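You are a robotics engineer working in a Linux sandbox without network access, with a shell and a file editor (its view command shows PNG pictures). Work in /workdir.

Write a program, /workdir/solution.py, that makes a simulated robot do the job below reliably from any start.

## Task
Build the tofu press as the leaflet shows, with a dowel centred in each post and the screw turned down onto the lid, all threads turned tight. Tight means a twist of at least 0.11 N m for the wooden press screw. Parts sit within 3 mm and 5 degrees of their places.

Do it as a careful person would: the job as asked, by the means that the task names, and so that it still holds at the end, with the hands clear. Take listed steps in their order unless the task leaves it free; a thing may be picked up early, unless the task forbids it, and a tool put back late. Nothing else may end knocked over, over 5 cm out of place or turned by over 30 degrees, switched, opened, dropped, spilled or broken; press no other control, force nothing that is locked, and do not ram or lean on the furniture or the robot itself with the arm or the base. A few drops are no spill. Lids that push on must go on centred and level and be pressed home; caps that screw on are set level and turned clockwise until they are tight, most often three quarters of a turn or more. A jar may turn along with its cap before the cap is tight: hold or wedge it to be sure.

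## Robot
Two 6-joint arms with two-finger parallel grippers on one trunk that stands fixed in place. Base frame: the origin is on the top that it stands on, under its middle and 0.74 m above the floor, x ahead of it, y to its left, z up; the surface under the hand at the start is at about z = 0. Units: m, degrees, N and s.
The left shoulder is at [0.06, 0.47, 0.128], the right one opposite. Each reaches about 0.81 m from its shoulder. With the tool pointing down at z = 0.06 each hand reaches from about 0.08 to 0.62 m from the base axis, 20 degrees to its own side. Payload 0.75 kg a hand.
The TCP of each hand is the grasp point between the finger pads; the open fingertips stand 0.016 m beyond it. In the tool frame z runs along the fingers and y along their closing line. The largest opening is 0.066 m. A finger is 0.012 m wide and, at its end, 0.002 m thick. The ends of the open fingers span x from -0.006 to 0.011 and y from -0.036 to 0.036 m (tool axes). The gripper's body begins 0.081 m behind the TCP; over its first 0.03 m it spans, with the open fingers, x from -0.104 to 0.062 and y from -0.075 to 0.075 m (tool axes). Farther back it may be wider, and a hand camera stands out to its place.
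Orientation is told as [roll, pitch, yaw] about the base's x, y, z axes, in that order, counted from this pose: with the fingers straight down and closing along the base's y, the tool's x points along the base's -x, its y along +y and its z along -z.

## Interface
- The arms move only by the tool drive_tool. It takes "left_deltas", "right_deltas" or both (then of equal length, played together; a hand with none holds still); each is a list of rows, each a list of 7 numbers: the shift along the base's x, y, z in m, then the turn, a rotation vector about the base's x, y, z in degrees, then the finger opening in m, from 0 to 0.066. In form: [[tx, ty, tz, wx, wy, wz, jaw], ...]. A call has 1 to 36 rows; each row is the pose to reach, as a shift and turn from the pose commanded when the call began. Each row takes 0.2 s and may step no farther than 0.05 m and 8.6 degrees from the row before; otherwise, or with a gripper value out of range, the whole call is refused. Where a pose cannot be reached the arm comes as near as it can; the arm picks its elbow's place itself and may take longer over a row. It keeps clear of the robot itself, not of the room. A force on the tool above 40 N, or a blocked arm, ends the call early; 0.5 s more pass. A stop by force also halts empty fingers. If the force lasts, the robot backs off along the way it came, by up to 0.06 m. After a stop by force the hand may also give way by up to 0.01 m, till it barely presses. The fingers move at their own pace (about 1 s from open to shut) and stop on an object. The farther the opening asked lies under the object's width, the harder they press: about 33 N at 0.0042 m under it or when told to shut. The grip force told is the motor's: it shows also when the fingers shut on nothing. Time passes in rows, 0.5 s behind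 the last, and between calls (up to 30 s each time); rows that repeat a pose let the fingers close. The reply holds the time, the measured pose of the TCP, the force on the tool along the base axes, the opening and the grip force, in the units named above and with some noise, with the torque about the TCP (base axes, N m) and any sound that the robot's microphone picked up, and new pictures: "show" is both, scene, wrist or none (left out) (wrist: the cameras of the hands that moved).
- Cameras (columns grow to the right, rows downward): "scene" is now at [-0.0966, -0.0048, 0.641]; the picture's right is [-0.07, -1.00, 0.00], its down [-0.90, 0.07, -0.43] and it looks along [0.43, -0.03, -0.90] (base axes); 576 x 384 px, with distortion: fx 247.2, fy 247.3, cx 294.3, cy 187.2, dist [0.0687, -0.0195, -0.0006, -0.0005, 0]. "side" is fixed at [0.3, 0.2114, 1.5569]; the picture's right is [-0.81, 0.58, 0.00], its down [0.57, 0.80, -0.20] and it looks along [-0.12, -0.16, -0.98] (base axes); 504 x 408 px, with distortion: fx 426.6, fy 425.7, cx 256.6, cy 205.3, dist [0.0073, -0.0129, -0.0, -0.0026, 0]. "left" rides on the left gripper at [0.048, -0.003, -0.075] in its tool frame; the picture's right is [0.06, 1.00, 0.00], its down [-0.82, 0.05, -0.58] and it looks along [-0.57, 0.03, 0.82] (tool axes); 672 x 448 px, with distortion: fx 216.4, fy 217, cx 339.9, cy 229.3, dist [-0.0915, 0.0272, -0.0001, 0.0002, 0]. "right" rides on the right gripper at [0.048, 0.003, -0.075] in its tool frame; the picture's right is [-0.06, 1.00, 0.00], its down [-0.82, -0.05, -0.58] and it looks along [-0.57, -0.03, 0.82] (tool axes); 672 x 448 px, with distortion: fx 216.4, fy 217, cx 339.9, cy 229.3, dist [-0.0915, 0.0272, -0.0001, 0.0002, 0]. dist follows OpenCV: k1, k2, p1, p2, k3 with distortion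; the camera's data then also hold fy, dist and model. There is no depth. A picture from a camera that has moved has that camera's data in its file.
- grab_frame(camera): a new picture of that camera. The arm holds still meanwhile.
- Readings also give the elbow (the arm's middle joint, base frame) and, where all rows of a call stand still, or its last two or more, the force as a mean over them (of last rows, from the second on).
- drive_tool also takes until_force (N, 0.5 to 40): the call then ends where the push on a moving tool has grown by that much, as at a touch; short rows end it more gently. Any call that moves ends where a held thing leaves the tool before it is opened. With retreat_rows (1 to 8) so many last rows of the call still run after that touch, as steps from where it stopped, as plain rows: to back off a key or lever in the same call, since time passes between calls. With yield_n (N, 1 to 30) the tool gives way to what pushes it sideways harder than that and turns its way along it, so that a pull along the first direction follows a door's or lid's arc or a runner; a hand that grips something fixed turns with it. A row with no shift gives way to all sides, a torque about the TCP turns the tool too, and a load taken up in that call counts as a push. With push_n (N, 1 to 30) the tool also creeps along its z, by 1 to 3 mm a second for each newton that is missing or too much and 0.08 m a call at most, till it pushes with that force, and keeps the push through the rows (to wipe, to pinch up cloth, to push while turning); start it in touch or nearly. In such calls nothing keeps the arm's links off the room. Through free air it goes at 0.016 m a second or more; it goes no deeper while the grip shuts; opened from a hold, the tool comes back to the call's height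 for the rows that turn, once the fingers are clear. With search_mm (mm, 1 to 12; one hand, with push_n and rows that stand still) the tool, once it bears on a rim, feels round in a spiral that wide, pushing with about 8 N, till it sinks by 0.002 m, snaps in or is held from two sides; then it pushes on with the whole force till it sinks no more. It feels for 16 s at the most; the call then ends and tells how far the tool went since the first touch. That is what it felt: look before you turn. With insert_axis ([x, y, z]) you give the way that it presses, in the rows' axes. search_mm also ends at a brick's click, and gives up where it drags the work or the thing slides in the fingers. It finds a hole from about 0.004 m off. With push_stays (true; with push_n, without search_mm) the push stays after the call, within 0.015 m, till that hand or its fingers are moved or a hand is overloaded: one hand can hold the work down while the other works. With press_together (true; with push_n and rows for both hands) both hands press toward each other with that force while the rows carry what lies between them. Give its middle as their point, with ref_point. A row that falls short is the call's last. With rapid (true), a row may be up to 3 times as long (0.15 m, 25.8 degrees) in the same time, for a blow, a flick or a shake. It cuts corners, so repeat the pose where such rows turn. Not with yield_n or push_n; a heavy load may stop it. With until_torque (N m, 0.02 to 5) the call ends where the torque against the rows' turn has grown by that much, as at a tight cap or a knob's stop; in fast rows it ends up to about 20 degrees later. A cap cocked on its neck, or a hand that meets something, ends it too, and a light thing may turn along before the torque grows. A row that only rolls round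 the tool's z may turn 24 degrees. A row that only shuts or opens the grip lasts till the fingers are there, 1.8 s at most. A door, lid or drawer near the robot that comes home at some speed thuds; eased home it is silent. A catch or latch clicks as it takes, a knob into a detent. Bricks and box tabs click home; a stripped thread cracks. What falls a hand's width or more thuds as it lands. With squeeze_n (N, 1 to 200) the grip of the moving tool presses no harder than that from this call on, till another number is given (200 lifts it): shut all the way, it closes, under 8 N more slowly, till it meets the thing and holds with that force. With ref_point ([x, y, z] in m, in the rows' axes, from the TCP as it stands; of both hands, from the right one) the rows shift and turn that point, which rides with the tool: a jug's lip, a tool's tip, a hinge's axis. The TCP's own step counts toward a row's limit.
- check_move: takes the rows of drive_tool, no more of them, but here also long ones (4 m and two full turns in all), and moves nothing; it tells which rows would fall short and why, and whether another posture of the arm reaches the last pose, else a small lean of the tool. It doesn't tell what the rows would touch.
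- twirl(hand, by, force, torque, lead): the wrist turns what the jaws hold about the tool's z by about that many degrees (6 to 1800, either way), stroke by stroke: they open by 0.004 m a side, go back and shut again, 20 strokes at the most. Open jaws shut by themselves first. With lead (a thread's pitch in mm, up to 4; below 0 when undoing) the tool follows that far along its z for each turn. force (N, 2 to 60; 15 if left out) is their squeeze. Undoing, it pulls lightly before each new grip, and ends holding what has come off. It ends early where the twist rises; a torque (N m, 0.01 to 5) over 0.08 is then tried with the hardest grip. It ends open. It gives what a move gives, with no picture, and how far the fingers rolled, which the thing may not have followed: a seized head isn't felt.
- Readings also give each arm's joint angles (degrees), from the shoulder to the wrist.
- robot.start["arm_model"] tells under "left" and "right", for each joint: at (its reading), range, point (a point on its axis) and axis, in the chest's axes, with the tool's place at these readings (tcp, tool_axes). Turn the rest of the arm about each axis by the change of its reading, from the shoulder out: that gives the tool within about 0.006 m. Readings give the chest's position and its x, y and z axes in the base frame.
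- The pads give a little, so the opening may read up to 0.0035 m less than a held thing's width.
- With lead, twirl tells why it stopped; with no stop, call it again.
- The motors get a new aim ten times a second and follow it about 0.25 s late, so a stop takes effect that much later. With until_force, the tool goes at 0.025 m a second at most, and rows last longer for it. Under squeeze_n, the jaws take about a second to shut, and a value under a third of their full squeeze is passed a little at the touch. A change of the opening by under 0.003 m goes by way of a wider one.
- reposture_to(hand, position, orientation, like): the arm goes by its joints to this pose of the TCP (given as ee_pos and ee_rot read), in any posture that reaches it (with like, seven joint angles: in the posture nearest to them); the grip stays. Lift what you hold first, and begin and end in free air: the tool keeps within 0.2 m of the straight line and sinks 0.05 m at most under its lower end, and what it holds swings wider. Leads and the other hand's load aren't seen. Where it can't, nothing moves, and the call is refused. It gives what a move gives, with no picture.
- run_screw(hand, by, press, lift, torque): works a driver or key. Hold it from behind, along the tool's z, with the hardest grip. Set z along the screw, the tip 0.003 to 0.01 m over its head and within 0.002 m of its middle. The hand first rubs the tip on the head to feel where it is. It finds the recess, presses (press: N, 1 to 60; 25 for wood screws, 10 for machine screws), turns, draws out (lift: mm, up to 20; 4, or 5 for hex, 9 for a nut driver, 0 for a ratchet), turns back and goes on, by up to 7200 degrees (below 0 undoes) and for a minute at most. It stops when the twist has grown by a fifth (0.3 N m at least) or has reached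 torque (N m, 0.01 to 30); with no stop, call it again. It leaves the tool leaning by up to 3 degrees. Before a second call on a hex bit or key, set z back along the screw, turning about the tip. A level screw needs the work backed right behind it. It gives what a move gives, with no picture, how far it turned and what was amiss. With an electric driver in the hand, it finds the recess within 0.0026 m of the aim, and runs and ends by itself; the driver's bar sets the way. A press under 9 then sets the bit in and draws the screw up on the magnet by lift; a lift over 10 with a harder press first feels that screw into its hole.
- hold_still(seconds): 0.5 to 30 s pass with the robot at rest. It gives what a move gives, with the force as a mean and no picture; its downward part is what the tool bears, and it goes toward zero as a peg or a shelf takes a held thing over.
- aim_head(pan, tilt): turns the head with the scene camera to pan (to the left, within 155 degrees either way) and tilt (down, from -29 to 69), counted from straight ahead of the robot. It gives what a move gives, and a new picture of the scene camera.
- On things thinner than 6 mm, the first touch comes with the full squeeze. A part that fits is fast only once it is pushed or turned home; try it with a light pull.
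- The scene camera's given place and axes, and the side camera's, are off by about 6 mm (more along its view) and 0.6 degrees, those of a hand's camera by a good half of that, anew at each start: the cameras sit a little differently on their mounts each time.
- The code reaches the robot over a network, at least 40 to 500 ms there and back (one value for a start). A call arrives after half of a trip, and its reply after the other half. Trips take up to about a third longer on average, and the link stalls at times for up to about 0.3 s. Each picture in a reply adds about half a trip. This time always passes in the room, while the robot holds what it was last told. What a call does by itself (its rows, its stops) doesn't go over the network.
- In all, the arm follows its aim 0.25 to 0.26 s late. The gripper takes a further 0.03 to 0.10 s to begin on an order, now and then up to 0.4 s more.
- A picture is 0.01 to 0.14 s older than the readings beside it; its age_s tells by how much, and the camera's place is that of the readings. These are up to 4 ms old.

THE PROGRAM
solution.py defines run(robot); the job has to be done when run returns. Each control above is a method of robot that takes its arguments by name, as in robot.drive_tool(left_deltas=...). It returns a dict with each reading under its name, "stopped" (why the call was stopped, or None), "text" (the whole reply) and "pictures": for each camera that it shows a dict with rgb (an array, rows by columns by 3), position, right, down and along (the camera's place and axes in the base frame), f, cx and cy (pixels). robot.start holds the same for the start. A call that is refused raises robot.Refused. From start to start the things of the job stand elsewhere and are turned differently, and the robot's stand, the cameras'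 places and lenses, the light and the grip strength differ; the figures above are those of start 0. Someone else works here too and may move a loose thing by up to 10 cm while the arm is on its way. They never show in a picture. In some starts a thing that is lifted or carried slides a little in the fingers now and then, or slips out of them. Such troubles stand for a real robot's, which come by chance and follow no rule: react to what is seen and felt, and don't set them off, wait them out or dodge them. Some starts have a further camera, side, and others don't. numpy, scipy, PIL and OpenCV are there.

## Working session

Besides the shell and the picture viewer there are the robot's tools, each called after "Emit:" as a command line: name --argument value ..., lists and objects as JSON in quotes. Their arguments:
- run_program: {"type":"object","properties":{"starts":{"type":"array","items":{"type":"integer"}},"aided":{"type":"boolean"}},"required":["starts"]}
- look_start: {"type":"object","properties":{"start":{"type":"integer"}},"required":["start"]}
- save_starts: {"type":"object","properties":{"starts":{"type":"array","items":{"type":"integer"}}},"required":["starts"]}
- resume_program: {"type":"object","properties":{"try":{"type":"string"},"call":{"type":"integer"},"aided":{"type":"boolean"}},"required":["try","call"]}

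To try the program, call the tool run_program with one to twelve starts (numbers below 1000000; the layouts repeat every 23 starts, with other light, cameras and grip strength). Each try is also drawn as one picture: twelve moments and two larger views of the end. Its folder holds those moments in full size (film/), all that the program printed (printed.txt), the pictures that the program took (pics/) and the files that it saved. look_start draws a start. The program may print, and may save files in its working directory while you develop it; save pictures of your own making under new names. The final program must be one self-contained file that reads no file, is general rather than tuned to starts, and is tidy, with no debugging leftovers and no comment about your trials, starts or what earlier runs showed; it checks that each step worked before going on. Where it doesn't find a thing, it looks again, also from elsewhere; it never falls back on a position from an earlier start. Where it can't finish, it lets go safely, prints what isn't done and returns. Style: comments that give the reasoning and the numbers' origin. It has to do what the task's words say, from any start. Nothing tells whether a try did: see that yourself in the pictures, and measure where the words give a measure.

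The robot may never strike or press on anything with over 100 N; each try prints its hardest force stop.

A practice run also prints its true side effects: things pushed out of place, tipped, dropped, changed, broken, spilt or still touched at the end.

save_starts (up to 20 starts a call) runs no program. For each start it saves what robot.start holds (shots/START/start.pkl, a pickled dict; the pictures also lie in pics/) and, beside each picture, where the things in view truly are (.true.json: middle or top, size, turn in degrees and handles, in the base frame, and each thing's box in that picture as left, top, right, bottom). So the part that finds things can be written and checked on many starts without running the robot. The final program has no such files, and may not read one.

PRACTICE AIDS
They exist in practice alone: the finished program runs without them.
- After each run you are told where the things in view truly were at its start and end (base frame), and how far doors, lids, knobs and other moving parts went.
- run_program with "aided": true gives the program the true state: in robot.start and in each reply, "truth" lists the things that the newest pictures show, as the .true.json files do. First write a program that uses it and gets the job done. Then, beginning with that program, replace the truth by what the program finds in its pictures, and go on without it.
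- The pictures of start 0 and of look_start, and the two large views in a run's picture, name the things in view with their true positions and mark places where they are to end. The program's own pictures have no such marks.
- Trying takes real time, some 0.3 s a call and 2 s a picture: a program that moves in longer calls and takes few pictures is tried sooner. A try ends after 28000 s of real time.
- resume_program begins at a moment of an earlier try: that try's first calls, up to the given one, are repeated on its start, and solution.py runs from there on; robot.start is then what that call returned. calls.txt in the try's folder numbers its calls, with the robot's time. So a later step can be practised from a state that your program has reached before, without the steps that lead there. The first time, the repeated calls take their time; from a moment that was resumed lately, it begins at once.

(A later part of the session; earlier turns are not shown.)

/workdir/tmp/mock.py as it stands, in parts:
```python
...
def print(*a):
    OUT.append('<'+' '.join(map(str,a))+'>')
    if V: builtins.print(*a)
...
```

```bash
cd /workdir
cat tmp/m2.txt | cut -c1-330; grep -h 'fast\|slow\|twists\|over\|SEAT screw\|PRINT\|  !' runs/025_start23/log.txt | sed -n '/fast/,$p' | cut -c1-170 | tail -75
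```

```text
4:0 via-beR drag loL4.9 loL4.7 shL4.7 shL4.5 liL4.8 poR4.8 poR3.8 beR4.6 doR3.9 re-do1 doR3.6 re-do1 scR4.6 OK [] 778s cpu 32
5:0 via-poR via-beR drag loL4.9 loL4.7 shL4.8 shL4.7 liL4.8 poR4.8 poR3.4 beR4.7 doR3.8 re-do1 doR3.3 re-do1 scR4.5 OK [] 798s cpu 48
6:0 via-liL drag loL4.9 loL4.8 shL4.8 shL4.5 liL4.9 poR4.8 poR3.4 beR4.6 doR3.9 re-do1 doR3.5 re-do1 scR4.6 OK [] 771s cpu 28
7:0 drag loL4.9 loL4.7 shL4.8 shL4.6 liL4.8 poR4.8 poR4.5 beR4.4 doR3.8 re-do1 doR3.3 re-do1 scR4.7 OK [] 747s cpu 24
8:0 via-beR drag loL4.9 loL4.7 shL4.7 shL4.6 liL4.8 poR4.8 poR4.4 beR4.7 doR3.9 re-do1 doR3.7 re-do1 scR4.8 OK [] 774s cpu 40
9:0 drag loL4.9 loL4.7 shL4.8 shL4.6 liL4.7 poR4.8 <trouble: the post can't be taken where it lies> <trouble: the post can't be taken where it lies> <trouble: the post can't be taken where it lies> <trouble: the post can't be taken where it lies> <trouble: the post can't be taken where it lies> <trouble: the post can't be taken 
10:0 drag loL4.9 loL4.7 shL4.7 shL4.4 liL4.8 poR4.8 poR4.0 beR4.8 TIMEOUT [] 378s cpu 90
11:0 via-liL via-beR drag loL4.9 loL4.7 shL4.8 shL4.7 liL4.9 poR4.7 poR4.6 beR4.7 doR3.9 re-do1 doR3.9 re-do1 scR4.5 OK [] 815s cpu 55
12:0 via-liL drag loL4.9 loL4.8 shL4.8 shL4.6 liL4.9 poR4.7 poR4.7 beR4.0 doR3.8 re-do1 doR3.1 re-do1 scR4.5 OK [] 776s cpu 27
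13:0 drag loL4.9 loL4.7 shL4.8 shL4.6 liL4.8 poR4.7 poR4.6 beR4.6 doR3.8 re-do1 doR3.5 re-do1 scR4.6 OK [] 730s cpu 25
14:0 via-liL via-poR via-beR drag loL4.9 loL4.7 shL4.8 shL4.5 liL4.8 poR4.8 poR4.0 beR4.7 doR3.8 re-do1 doR3.6 re-do1 scR4.6 OK [] 832s cpu 45
15:0 via-beR drag loL4.9 loL4.7 shL4.9 shL4.7 liL4.9 poR4.7 via-poR poR4.6 <trouble: the right arm has no free way> poR4.4 beR4.7 doR3.8 re-do1 <trouble: the dowel can't be taken where it lies> <trouble: the dowel can't be taken where it lies> <trouble: the dowel can't be taken where it lies> <trouble: the dowel can't be taken w
16:0 drag loL5.0 loL4.8 shL4.7 shL4.5 liL4.9 poR4.7 poR4.7 beR4.4 doR3.8 re-do1 doR3.5 re-do1 scR4.5 OK [] 740s cpu 28
17:0 via-beR drag loL5.0 loL4.6 shL4.8 shL4.6 liL4.6 poR4.8 poR4.7 beR4.6 doR3.8 re-do1 doR3.4 re-do1 scR4.6 OK [] 760s cpu 38
18:0 via-scR drag loL5.0 loL4.7 shL4.8 shL4.5 liL4.7 poR4.7 poR4.7 beR4.8 doR3.7 re-do1 doR3.7 re-do1 scR4.6 OK [] 774s cpu 37
19:0 via-beR drag loL5.0 loL4.8 shL4.7 shL4.2 liL4.8 poR4.8 poR4.0 beR4.7 doR3.8 re-do1 doR3.7 re-do1 scR4.7 OK [] 789s cpu 31
20:0 via-scR drag loL4.9 loL4.7 shL4.8 shL4.7 liL4.9 poR4.8 poR4.5 beR4.3 doR3.8 re-do1 doR3.4 re-do1 scR4.5 OK [] 776s cpu 31
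21:0 drag loL4.9 loL4.7 shL4.8 shL4.6 liL5.0 poR4.7 poR4.4 beR4.6 doR3.8 re-do1 doR3.4 re-do1 scR4.2 OK [] 723s cpu 24
22:0 via-beR drag loL4.9 loL4.7 shL4.7 shL4.7 liL4.7 poR4.7 via-poR poR4.7 beR4.6 doR3.8 re-do1 <trouble: the dowel can't be taken where it lies> <trouble: the dowel can't be taken where it lies> <trouble: the dowel can't be taken where it lies> <trouble: the dowel can't be taken where it lies> <trouble: the dowel can't be taken
675 1156s    fast 32.1 164 0.064 211.2 0.0424
678 1159s    twists [0.064, 0.075, 0.105, 0.085]
685 1173s SEAT screw 0.56 [-0.2 1.0 24.8 | -1.2 1.1 87.6] err [ 1.3 -2.  -1.2]
691 1188s    fast 29.4 164 0.046 208.3 0.0425
694 1192s    twists [0.046, 0.015, 0.015, 0.024]
701 1206s SEAT screw 0.56 [-0.4 1.6 18.4 | -0.6 1.2 147.5] err [ 1.4 -1.6 -1.6]
708 1223s    fast 20.2 164 0.08 201.0 0.0425
711 1226s    twists [0.08, 0.056, 0.045, 0.076]
718 1240s SEAT screw 0.6 [0.6 1.6 11.8 | -0.0 -1.6 -152.0] err [ 0.4 -1.6 -1.2]
725 1256s    fast 11.6 164 0.029 194.2 0.0423
728 1260s    twists [0.029, 0.059, 0.05, 0.03]
735 1274s SEAT screw 0.58 [0.2 2.1 5.1 | -0.3 -0.8 -91.2] err [ 0.8 -2.1 -1.9]
741 1284s    fast 5.2 -37 0.049 189.8 0.0424
744 1287s    twists [0.049, 0.049, 0.059, 0.039]
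745 1288s    slow -30.1 -30.4 0.006 190.1 
746 1289s    slow -24.1 -24.5 0.007 190.1 
747 1290s    slow -18.1 -18.3 -0.002 189.5 
748 1292s    slow -12.1 -12.2 0.02 190.1 
749 1293s    slow -6.1 -6.2 0.021 190.0 
750 1294s    slow -0.1 -0.5 0.019 190.0 
751 1295s    slow 5.9 5.4 -0.029 189.1 
752 1297s    slow 11.9 11.3 -0.02 189.3 
753 1298s    slow 17.9 17.6 0.036 189.7 
754 1299s    slow 23.9 23.5 0.028 188.9 
755 1300s    slow 29.9 29.7 -0.022 188.7 
756 1301s    slow 35.9 35.5 0.042 188.9 
757 1302s    slow 41.9 41.8 -0.041 188.6 
758 1304s    slow 47.9 47.5 0.025 188.9 
759 1305s    slow 53.9 53.5 0.052 188.9 
760 1306s    slow 59.9 59.6 0.009 189.1 
761 1307s    slow 65.9 65.3 -0.016 189.1 
762 1308s    slow 71.9 71.7 0.023 188.5 
763 1310s    slow 77.9 77.6 -0.0 188.0 
764 1311s    slow 83.9 83.8 -0.001 188.3 
765 1312s    slow 89.9 89.7 -0.033 188.3 
766 1314s    slow 95.9 95.5 -0.004 187.8 
767 1315s    slow 101.9 101.7 0.048 187.1 
768 1316s    slow 107.9 107.4 0.02 187.7 
770 1317s    slow 113.9 113.1 0.104 188.3 [([0.259, -0.011, 0.02], -1.0), ([0.257, -0.012, 0.137], -2.0), ([0.257, -0.012, 0.157], -162.0)]
772 1318s    slow 115.9 115.0 0.068 188.2 [([0.259, -0.011, 0.02], -1.0), ([0.257, -0.011, 0.137], -3.0), ([0.257, -0.011, 0.157], -164.0)]
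774 1319s    slow 117.9 116.8 0.124 188.2 [([0.259, -0.011, 0.02], -1.0), ([0.257, -0.012, 0.137], -2.0), ([0.257, -0.012, 0.157], -165.0)]
776 1320s    slow 119.9 118.9 0.127 188.1 [([0.259, -0.011, 0.02], -1.0), ([0.257, -0.011, 0.137], -3.0), ([0.257, -0.011, 0.157], -167.0)]
778 1321s    slow 121.9 120.9 0.151 188.0 [([0.259, -0.011, 0.02], -1.0), ([0.257, -0.011, 0.137], -3.0), ([0.257, -0.011, 0.157], -169.0)]
780 1322s    slow 123.9 122.5 0.164 188.2 [([0.259, -0.011, 0.02], -1.0), ([0.257, -0.012, 0.137], -3.0), ([0.257, -0.011, 0.157], -171.0)]
782 1322s    slow 125.9 124.6 0.195 188.2 [([0.259, -0.011, 0.02], -1.0), ([0.257, -0.012, 0.137], -2.0), ([0.257, -0.012, 0.157], -173.0)]
785 1326s    twists [0.244, 0.264, 0.234, 0.243]
787 1327s    over 127.9 126.2 0.207 [([0.259, -0.011, 0.02], -1.0), ([0.257, -0.011, 0.137], -3.0), ([0.257, -0.011, 0.157], -175.0)]
789 1328s    over 129.9 128.4 0.252 [([0.259, -0.011, 0.02], -1.0), ([0.257, -0.011, 0.137], -3.0), ([0.257, -0.011, 0.157], -177.0)]
791 1328s    over 131.9 130.4 0.184 [([0.259, -0.011, 0.02], -1.0), ([0.257, -0.01, 0.136], -3.0), ([0.257, -0.01, 0.156], -179.0)]
793 1329s    over 133.9 132.5 0.214 [([0.259, -0.011, 0.02], -1.0), ([0.257, -0.011, 0.137], -3.0), ([0.257, -0.011, 0.156], 179.0)]
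795 1330s    over 135.9 134.0 0.261 [([0.259, -0.011, 0.02], -1.0), ([0.257, -0.011, 0.137], -3.0), ([0.257, -0.011, 0.156], 177.0)]
797 1331s    over 137.9 134.5 0.534 [([0.259, -0.011, 0.02], -1.0), ([0.257, -0.011, 0.137], -3.0), ([0.257, -0.01, 0.156], 177.0)]
799 1332s    over 139.9 135.6 0.65 [([0.259, -0.011, 0.02], -1.0), ([0.257, -0.011, 0.137], -3.0), ([0.257, -0.011, 0.156], 177.0)]
801 1333s    over 141.9 137.9 0.629 [([0.259, -0.011, 0.02], -1.0), ([0.257, -0.011, 0.137], -3.0), ([0.257, -0.011, 0.156], 177.0)]
803 1334s    over 143.9 141.8 0.385 [([0.259, -0.011, 0.02], -1.0), ([0.257, -0.011, 0.137], -3.0), ([0.257, -0.011, 0.156], 177.0)]
805 1335s    over 145.9 143.8 0.314 [([0.259, -0.011, 0.02], -1.0), ([0.257, -0.011, 0.137], -3.0), ([0.257, -0.012, 0.156], 177.0)]
807 1336s    over 147.9 145.0 0.389 [([0.259, -0.011, 0.02], -1.0), ([0.257, -0.011, 0.137], -3.0), ([0.257, -0.012, 0.156], 177.0)]
809 1337s    over 149.9 146.9 0.422 [([0.259, -0.011, 0.02], -1.0), ([0.257, -0.011, 0.137], -3.0), ([0.257, -0.012, 0.156], 177.0)]
811 1338s    over 151.9 147.9 0.59 [([0.259, -0.011, 0.02], -1.0), ([0.257, -0.011, 0.137], -3.0), ([0.257, -0.012, 0.156], 177.0)]
813 1339s    over 153.9 149.2 0.7 [([0.259, -0.011, 0.02], -1.0), ([0.257, -0.011, 0.137], -3.0), ([0.257, -0.012, 0.156], 177.0)]
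815 1340s    over 155.9 151.5 0.67 [([0.258, -0.012, 0.02], -3.0), ([0.257, -0.012, 0.137], -5.0), ([0.257, -0.013, 0.157], 176.0)]
817 1340s    over 157.9 152.5 0.84 [([0.258, -0.012, 0.02], -3.0), ([0.257, -0.012, 0.137], -5.0), ([0.257, -0.012, 0.157], 176.0)]
819 1341s    over 159.9 154.0 0.96 [([0.258, -0.012, 0.02], -3.0), ([0.257, -0.012, 0.137], -5.0), ([0.257, -0.012, 0.156], 175.0)]
821 1342s    over 161.9 156.3 0.854 [([0.258, -0.012, 0.02], -3.0), ([0.257, -0.012, 0.137], -5.0), ([0.257, -0.012, 0.156], 175.0)]
823 1343s    over 163.9 158.5 0.851 [([0.258, -0.012, 0.02], -3.0), ([0.257, -0.012, 0.137], -5.0), ([0.257, -0.013, 0.156], 176.0)]
825 1344s    over 165.9 160.6 0.809 [([0.258, -0.012, 0.02], -3.0), ([0.257, -0.013, 0.137], -5.0), ([0.257, -0.013, 0.156], 176.0)]
827 1345s    over 167.9 165.4 0.447 [([0.258, -0.012, 0.02], -3.0), ([0.257, -0.014, 0.137], -4.0), ([0.256, -0.015, 0.156], 176.0)]
832 1349s SEAT screw 0.43 [1.6 1.6 1.0 | -1.1 -0.2 -33.6] err [-0.6 -0.6  0. ]
832 1349s PRINT trouble: the screw isn't where it was let go
838 1364s PRINT The press is built and its screw is tight.
```

```bash
cd /workdir && for s in 23 24 25 26; do echo == $s; grep -B9 "PRINT trouble: the press" runs/025_start$s/log.txt | cut -c1-150; ls runs/025_start$s/ov | grep lost | head -5; done; echo; grep -h 'slow\|twists\|over' runs/025_start36/log.txt | tail -42 | cut -c1-50 | paste - - - | cut -c1-200
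```

```text
== 23
62 144s   fit base 0.94/299
63 146s at grasp base [-0.1 -0.5 0.9 | -0.1 -0.2 0.1]
69 153s   fit own 0.93 0 [0.1 -0.9 1.3 | 0.2 0.3 0.9]
69 153s   fit base 0.96/344
69 153s DRAGGED right [15.6 -6.1 -1.2 | -0.2 -0.3 -4.6]
70 157s MARK move
72 163s   fit own 0.93 0 [0.2 -4.0 1.3 | 0.1 0.3 -0.0]
72 163s   fit base 0.96/352
74 164s   fit own 0.09 29 [0.0 0.0 0.0 | 0.0 0.0 0.0]
74 164s PRINT trouble: the press isn't where it was
0074_lost.jpg
== 24
46 89s found short side (np.float64(0.85), array([291.57, 439.26,  37.25]), array([-0.01, -0.01,  1.  ]))
46 89s found short side (np.float64(0.8), array([350.93, 439.31,  38.31]), array([0.  , 0.01, 1.  ]))
46 89s found screw (np.float64(0.9), array([ 537.09, -414.21,   39.1 ]), array([-0.01, -0.02,  1.  ]))
46 89s found dowel (np.float64(0.88), array([ 326.16, -311.71,   24.76]), array([0.04, 0.  , 1.  ]))
46 89s found dowel (np.float64(0.86), array([ 335.42, -242.3 ,   24.69]), array([-0.26,  0.  ,  0.96]))
46 89s MARK move
48 122s   fit own 0.93 0 [2.2 1.0 0.6 | 0.1 0.3 0.2]
48 122s   fit base 0.95/373
50 124s   fit own 0.1 29 [0.0 0.0 0.0 | 0.0 0.0 0.0]
50 124s PRINT trouble: the press isn't where it was
0050_lost.jpg
== 25
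73 166s grip lid 0.85 [-0.3 0.0 0.3 | 0.1 0.6 0.0] 0.0394
78 173s spot lid 0.86 [1.5 -0.6 -2.2 | 0.2 -0.5 0.4]
79 177s MARK move
81 183s   fit own 0.94 0 [2.0 0.6 0.3 | -0.3 0.2 0.3]
81 183s   fit base 0.95/363
83 185s   fit own 0.93 0 [0.4 0.6 0.0 | -0.2 0.2 0.0]
83 185s   fit base 0.94/298
84 187s at grasp base [1.0 0.1 -0.8 | 0.3 -0.1 0.5]
91 199s   fit own 0.13 29 [0.0 0.0 0.0 | 0.0 0.0 0.0]
91 199s PRINT trouble: the press isn't where it was
0091_lost.jpg
== 26
46 92s found short side (np.float64(0.71), array([326.95, 444.24,  36.56]), array([0.  , 0.01, 1.  ]))
46 92s found short side (np.float64(0.69), array([266.34, 445.75,  35.94]), array([-0.01,  0.04,  1.  ]))
46 92s found screw (np.float64(0.84), array([ 164.47, -350.38,   37.25]), array([-0.01,  0.  ,  1.  ]))
46 92s found dowel (np.float64(0.88), array([ 358.11, -321.48,   23.43]), array([-0.24,  0.01,  0.97]))
46 92s found dowel (np.float64(0.86), array([ 356.62, -250.34,   21.31]), array([-0.04, -0.01,  1.  ]))
46 92s MARK move
48 126s   fit own 0.91 0 [2.8 0.3 2.3 | 0.2 0.5 -0.3]
48 126s   fit base 0.95/357
50 128s   fit own 0.02 29 [0.0 0.0 0.0 | 0.0 0.0 0.0]
50 128s PRINT trouble: the press isn't where it was
0050_lost.jpg

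633 1281s    slow 50.9 50.5 0.011 185.2 	634 1283s    slow 56.9 56.7 -0.047 185.0 	635 1284s    slow 62.9 62.6 -0.038 185.0 
636 1286s    slow 68.9 68.4 -0.021 184.9 	637 1287s    slow 74.9 74.7 -0.018 184.8 	638 1289s    slow 80.9 80.8 0.019 184.7 
639 1290s    slow 86.9 86.5 -0.019 184.5 	640 1292s    slow 92.9 92.8 -0.017 184.4 	641 1293s    slow 98.9 98.7 0.028 184.3 
643 1295s    slow 104.9 104.4 0.08 184.2 [([0.252,	645 1296s    slow 106.9 106.0 0.109 184.1 [([0.252	647 1298s    slow 108.9 107.9 0.1 184.1 [([0.252, 
649 1300s    slow 110.9 109.8 0.109 184.1 [([0.252	651 1301s    slow 112.9 111.9 0.177 184.0 [([0.252	653 1303s    slow 114.9 113.7 0.121 184.0 [([0.252
655 1304s    slow 116.9 116.0 0.101 184.4 [([0.252	657 1306s    slow 118.9 117.6 0.163 184.0 [([0.252	659 1308s    slow 120.9 119.7 0.159 183.9 [([0.252
661 1309s    slow 122.9 121.5 0.193 183.9 [([0.252	664 1314s    twists [0.232, 0.227, 0.218, 0.241]	666 1315s    over 124.9 123.7 0.228 [([0.252, -0.0
668 1316s    over 126.9 123.9 0.472 [([0.252, -0.0	670 1318s    over 128.9 125.1 0.664 [([0.252, -0.0	672 1320s    over 130.9 127.4 0.573 [([0.252, -0.0
674 1322s    over 132.9 129.9 0.551 [([0.252, -0.0	676 1323s    over 134.9 133.0 0.281 [([0.252, -0.0	678 1325s    over 136.9 134.8 0.382 [([0.252, -0.0
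680 1326s    over 138.9 136.5 0.442 [([0.252, -0.0	682 1328s    over 140.9 137.9 0.556 [([0.252, -0.0	684 1329s    over 142.9 139.1 0.645 [([0.252, -0.0
686 1331s    over 144.9 140.9 0.734 [([0.252, -0.0	688 1332s    over 146.9 142.2 0.754 [([0.252, -0.0	690 1334s    over 148.9 143.9 0.902 [([0.252, -0.0
692 1336s    over 150.9 146.5 0.743 [([0.252, -0.0	694 1337s    over 152.9 148.3 0.718 [([0.252, -0.0	696 1338s    over 154.9 152.7 0.421 [([0.252, -0.0
698 1340s    over 156.9 154.7 0.387 [([0.252, -0.0	700 1342s    over 158.9 156.4 0.466 [([0.252, -0.0	702 1344s    over 160.9 158.1 0.496 [([0.252, -0.0
704 1345s    over 162.9 158.9 0.624 [([0.252, -0.0	706 1347s    over 164.9 160.9 0.672 [([0.252, -0.0	708 1348s    over 166.9 162.4 0.754 [([0.252, -0.0
```

```bash
cd /workdir && python3 - <<'E'
import cv2,numpy as np
F=['runs/025_start23/ov/0074_lost.jpg','runs/025_start24/ov/0050_lost.jpg','runs/025_start25/ov/0091_lost.jpg','runs/025_start26/ov/0050_lost.jpg']
I=[cv2.resize(cv2.imread(f),None,fx=0.6,fy=0.6,interpolation=cv2.INTER_AREA) for f in F]
cv2.imwrite('tmp/a.png',np.vstack([np.hstack(I[:2]),np.hstack(I[2:])]))
E
```

```text
(no output)
```

View /workdir/tmp/a.png

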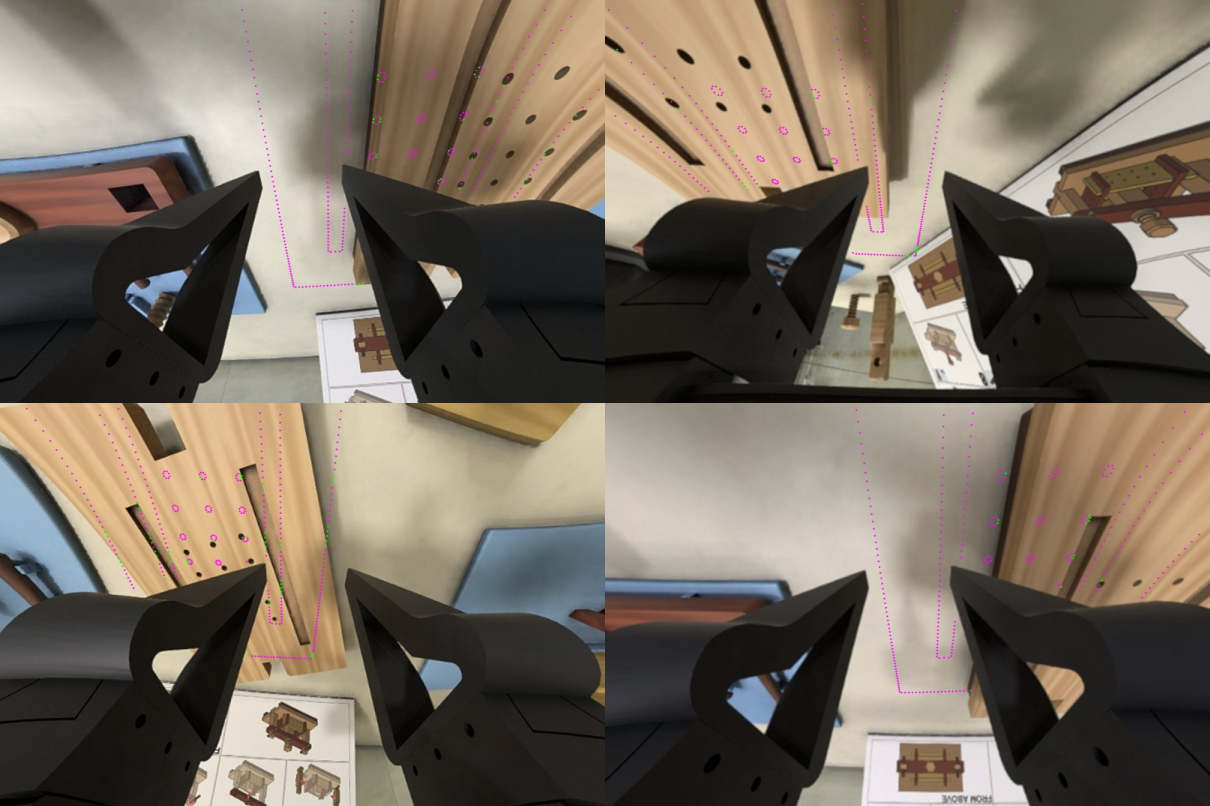

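```bash
cd /workdir && grep -h "SEAT screw" runs/025_start{24,25,26,33,36}/log.txt | cut -c1-120; ls runs/025_start25/ov | tail -32 | tr '\n' ' '; python3 - <<'E'
import cv2,numpy as np,glob
F=[sorted(glob.glob(f'runs/025_start{s}/ov/*seat.jpg'))[k] for s,k in((23,-3),(25,-5))]; print(F)
I=[cv2.imread(f) for f in F]; w=max(i.shape[1] for i in I); I=[np.pad(i,((0,0),(0,w-i.shape[1]),(0,0))) for i in I]
cv2.imwrite('tmp/a.png',cv2.resize(np.vstack(I),None,fx=0.8,fy=0.8,interpolation=cv2.INTER_AREA))
E
```

```text
733 1368s SEAT screw 0.44 [0.7 -0.1 23.7 | -0.6 0.9 34.6] err [-0.6  0.5 -1.3]
784 1482s SEAT screw 0.7 [0.7 -0.5 23.5 | 0.0 -0.5 33.9] err [-0.2  0.3 -1.5]
786 1483s SEAT screw 0.76 [0.4 -0.5 23.5 | 0.2 -0.3 34.3] err [-0.4  0.  -1.5]
788 1485s SEAT screw 0.72 [0.5 -0.7 23.4 | -0.1 -0.4 34.3] err [-0.1 -0.  -1.6]
802 1513s SEAT screw 0.56 [0.1 0.3 23.2 | -0.4 0.4 4.6] err [-1.1 -0.9 -1.8]
818 1546s SEAT screw 0.46 [-0.4 0.9 16.6 | -0.1 0.8 65.0] err [-0.   0.2 -1.4]
834 1580s SEAT screw 0.56 [-0.1 1.3 10.1 | 0.5 0.7 125.4] err [-0.1 -0.4 -0.9]
851 1614s SEAT screw 0.56 [0.1 1.7 3.3 | -0.7 -0.5 -174.5] err [-0.3  0.  -1.7]
900 1664s SEAT screw 0.66 [1.5 -0.5 -0.1 | -0.1 -1.5 2.5] err [ 1.2  0.1 -1.1]
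794 1411s SEAT screw 0.43 [0.7 1.5 24.5 | -0.5 0.0 89.0] err [ 0.3 -2.4 -2.5]
845 1521s SEAT screw 0.74 [1.0 0.6 24.6 | -0.0 -0.3 88.9] err [ 0.1 -1.6 -2.4]
847 1523s SEAT screw 0.68 [1.1 -0.1 24.7 | -0.1 -0.1 88.9] err [-0.1 -0.9 -2.3]
861 1551s SEAT screw 0.45 [0.3 -0.1 24.1 | -1.2 0.1 59.0] err [-0.2 -0.9 -1.9]
876 1583s SEAT screw 0.43 [0.2 1.0 17.2 | -1.0 -0.1 119.4] err [-0.2 -1.  -1.8]
927 1692s SEAT screw 0.68 [0.9 0.7 17.2 | 0.8 0.2 119.3] err [-0.9 -0.7 -1.8]
929 1693s SEAT screw 0.68 [0.8 1.6 16.5 | 1.1 -0.8 119.8] err [-0.8 -1.6 -2.5]
943 1722s SEAT screw 0.42 [1.7 1.2 15.2 | -0.9 0.1 28.2] err [-0.7 -1.1 -1.8]
993 1834s SEAT screw 0.73 [2.0 0.9 15.1 | 0.3 -1.0 28.0] err [-1.  -0.8 -1.9]
995 1835s SEAT screw 0.75 [2.1 0.7 15.2 | 0.4 -1.1 28.3] err [-1.1 -0.7 -1.8]
1009 1863s SEAT screw 0.36 [1.1 -0.0 14.9 | -1.0 -0.6 -1.2] err [ 0.9  0.1 -2.1]
1060 1976s SEAT screw 0.69 [1.4 0.2 14.6 | 0.1 0.4 -1.8] err [ 0.6 -0.  -2.4]
1062 1978s SEAT screw 0.71 [1.6 0.7 14.5 | 0.7 0.0 -1.5] err [ 0.4 -0.6 -2.5]
1064 1979s SEAT screw 0.66 [1.8 1.0 14.2 | 0.9 -0.1 -1.6] err [ 0.2 -0.9 -2.8]
1078 2006s SEAT screw 0.39 [1.3 0.7 13.9 | -0.3 -0.9 -30.6] err [-0.3 -0.6 -2.1]
740 1450s SEAT screw 0.55 [-1.6 1.5 24.1 | -0.7 -0.8 61.9] err [-0.5 -2.2 -1.9]
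755 1484s SEAT screw 0.47 [-1.3 2.0 17.5 | -1.8 -0.0 122.2] err [-1.  -2.1 -1.5]
772 1520s SEAT screw 0.58 [-1.3 2.6 10.6 | 1.7 -0.4 -177.4] err [-1.6 -2.4 -2.4]
787 1554s SEAT screw 0.46 [-1.6 2.5 4.1 | 1.1 -1.3 -117.7] err [-1.4 -2.7 -1.9]
819 1590s SEAT screw 0.7 [-2.0 2.9 -0.4 | 0.0 1.7 9.3] err [-1.5 -3.2 -1.4]
595 1246s SEAT screw 0.6 [0.1 0.5 24.9 | -0.9 0.9 83.5] err [ 0.9 -1.4 -1.1]
610 1284s SEAT screw 0.52 [-0.7 1.1 18.2 | -0.1 1.5 143.0] err [ 0.7 -1.1 -1.8]
627 1322s SEAT screw 0.61 [-0.4 2.0 11.7 | -0.2 -0.6 -156.4] err [ 0.3 -1.  -1.3]
644 1361s SEAT screw 0.49 [0.2 1.7 4.9 | -0.5 -1.0 -96.7] err [ 0.7 -0.7 -1.1]
700 1434s SEAT screw 0.77 [1.6 1.8 -0.1 | 0.5 -0.2 9.8] err [ 0.4 -1.7 -1.1]
552 1119s SEAT screw 0.58 [1.0 0.0 24.4 | -0.7 -0.0 78.3] err [ 0.1  2.1 -1.6]
569 1158s SEAT screw 0.61 [1.0 0.5 17.8 | -0.8 1.0 137.9] err [ 0.   1.5 -2.2]
585 1195s SEAT screw 0.62 [0.8 1.2 11.3 | 0.5 -1.1 -161.4] err [-0.2  1.2 -1.7]
600 1231s SEAT screw 0.55 [1.3 1.5 4.6 | -0.0 -1.1 -100.8] err [ 0.3  1.5 -1.4]
713 1354s SEAT screw 0.44 [1.1 -1.5 -0.4 | -1.6 0.7 -40.5] err [-0.9 -1.4 -1.4]
0876_seat.jpg 0927_fit.jpg 0927_seat.jpg 0929_fit.jpg 0929_seat.jpg 0943_fit.jpg 0943_seat.jpg 0993_fit.jpg 0993_seat.jpg 0995_fit.jpg 0995_seat.jpg 1009_fit.jpg 1009_seat.jpg 1060_fit.jpg 1060_seat.jpg 1062_fit.jpg 1062_seat.jpg 1064_fit.jpg 1064_seat.jpg 1078_fit.jpg 1078_seat.jpg 1128_fit.jpg 1128_seat.jpg 1130_fit.jpg 1130_seat.jpg 1136_fit.jpg 1139_fit.jpg 1143_fit.jpg 1146_fit.jpg 1150_fit.jpg 1155_fit.jpg 1155_seat.jpg ['runs/025_start23/ov/0718_seat.jpg', 'runs/025_start25/ov/1064_seat.jpg']
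```

View /workdir/tmp/a.png

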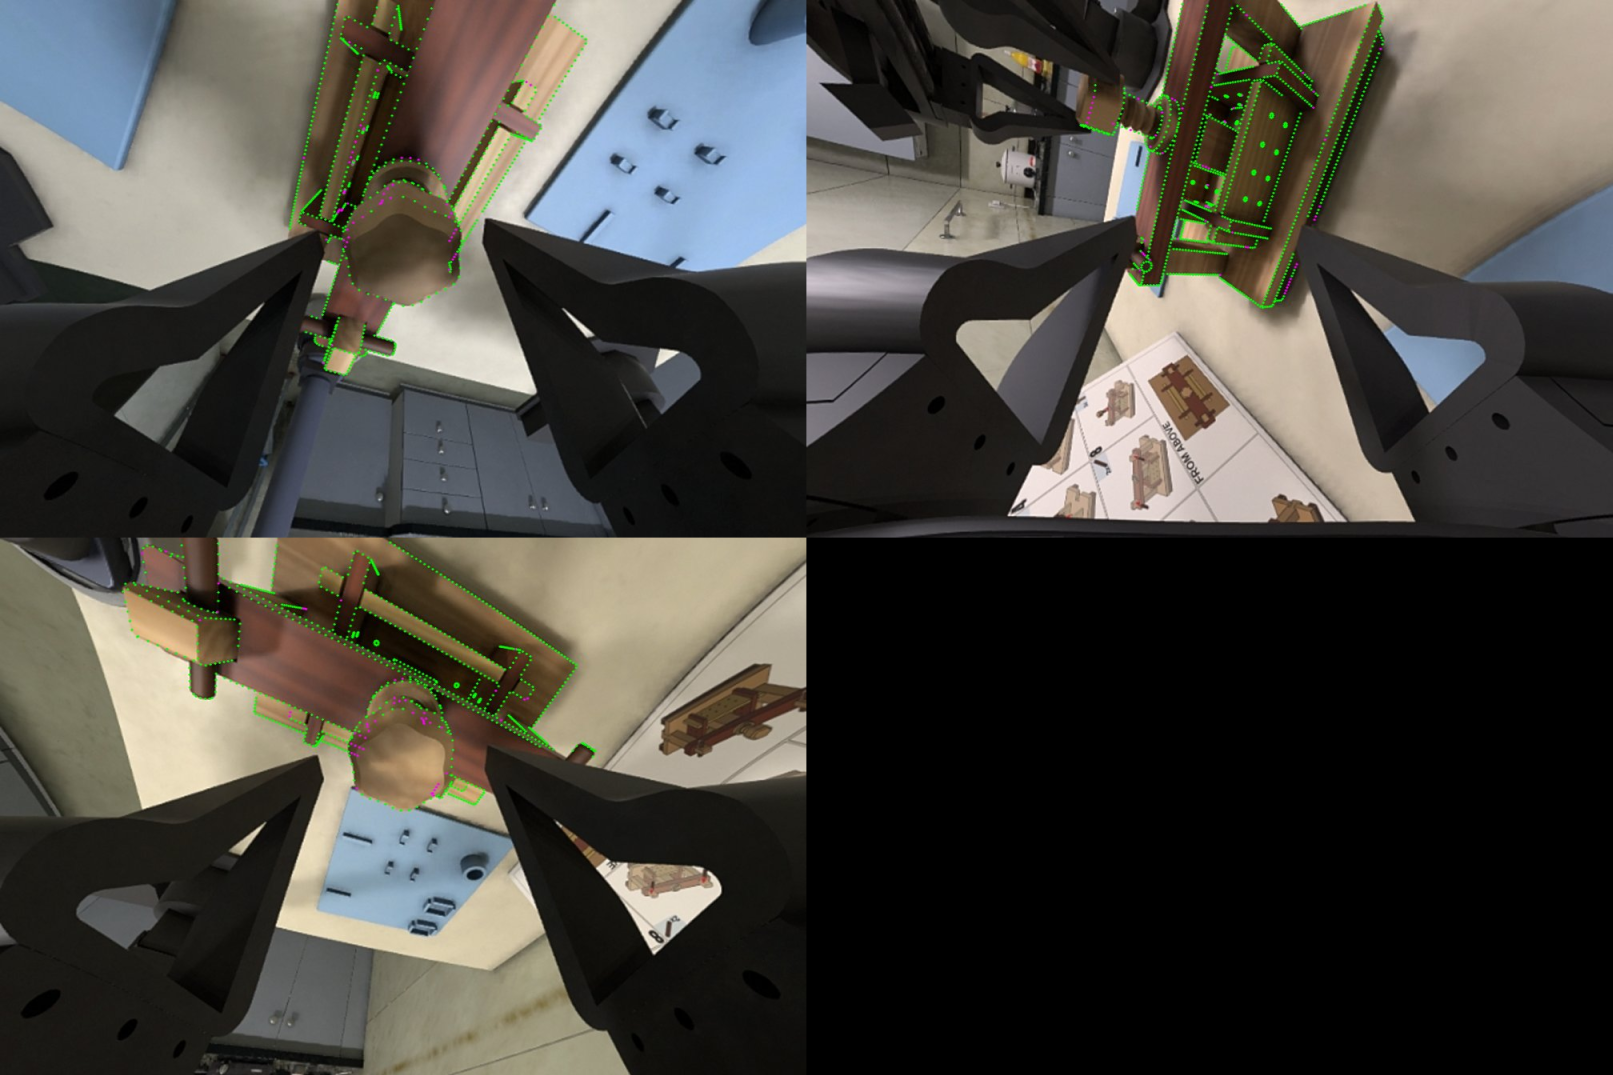

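```bash
cd /workdir; ls; wc -l dev/*.py; cat build.sh; ls runs* 2>/dev/null | tail
```

```text
__pycache__
build.sh
dev
dev_bak_024
pics
runs
shots
solution.py
start0
tmp
    95 dev/dbg.py
     1 dev/flag.py
    53 dev/k0.py
    29 dev/k1.py
   149 dev/p1_geom.py
   173 dev/p2_parts.py
   227 dev/p3_fit.py
   241 dev/p4_arm.py
   134 dev/p5_see.py
   256 dev/p6_find.py
   327 dev/p7_plan.py
   406 dev/p8_work.py
   387 dev/p9_job.py
    89 dev/shapes_par.py
    29 dev/x0.py
    53 dev/x1.py
    14 dev/x2.py
    16 dev/x3.py
    36 dev/x4.py
    36 dev/x5.py
    27 dev/x6.py
    14 dev/x7.py
    44 dev/x8.py
     3 dev/x9.py
  2839 total
#!/bin/bash
# build.sh            debug build;  build.sh final   tidy build;  RESUME=runs/x/st/N.pkl build.sh
cd /workdir/dev
if [ "$1" = final ]; then cat p[1-9]_*.py | grep -v '#DBG' > ../solution.py
else (cat p[1-9]_*.py dbg.py; echo "RESUME = '${RESUME:+/workdir/$RESUME}'"; [ -n "$EXTRA" ] && cat $EXTRA) > ../solution.py; fi
python3 -m py_compile ../solution.py
023_start1
024_start10
024_start13
024_start20
025_start23
025_start24
025_start25
025_start26
025_start33
025_start36
```

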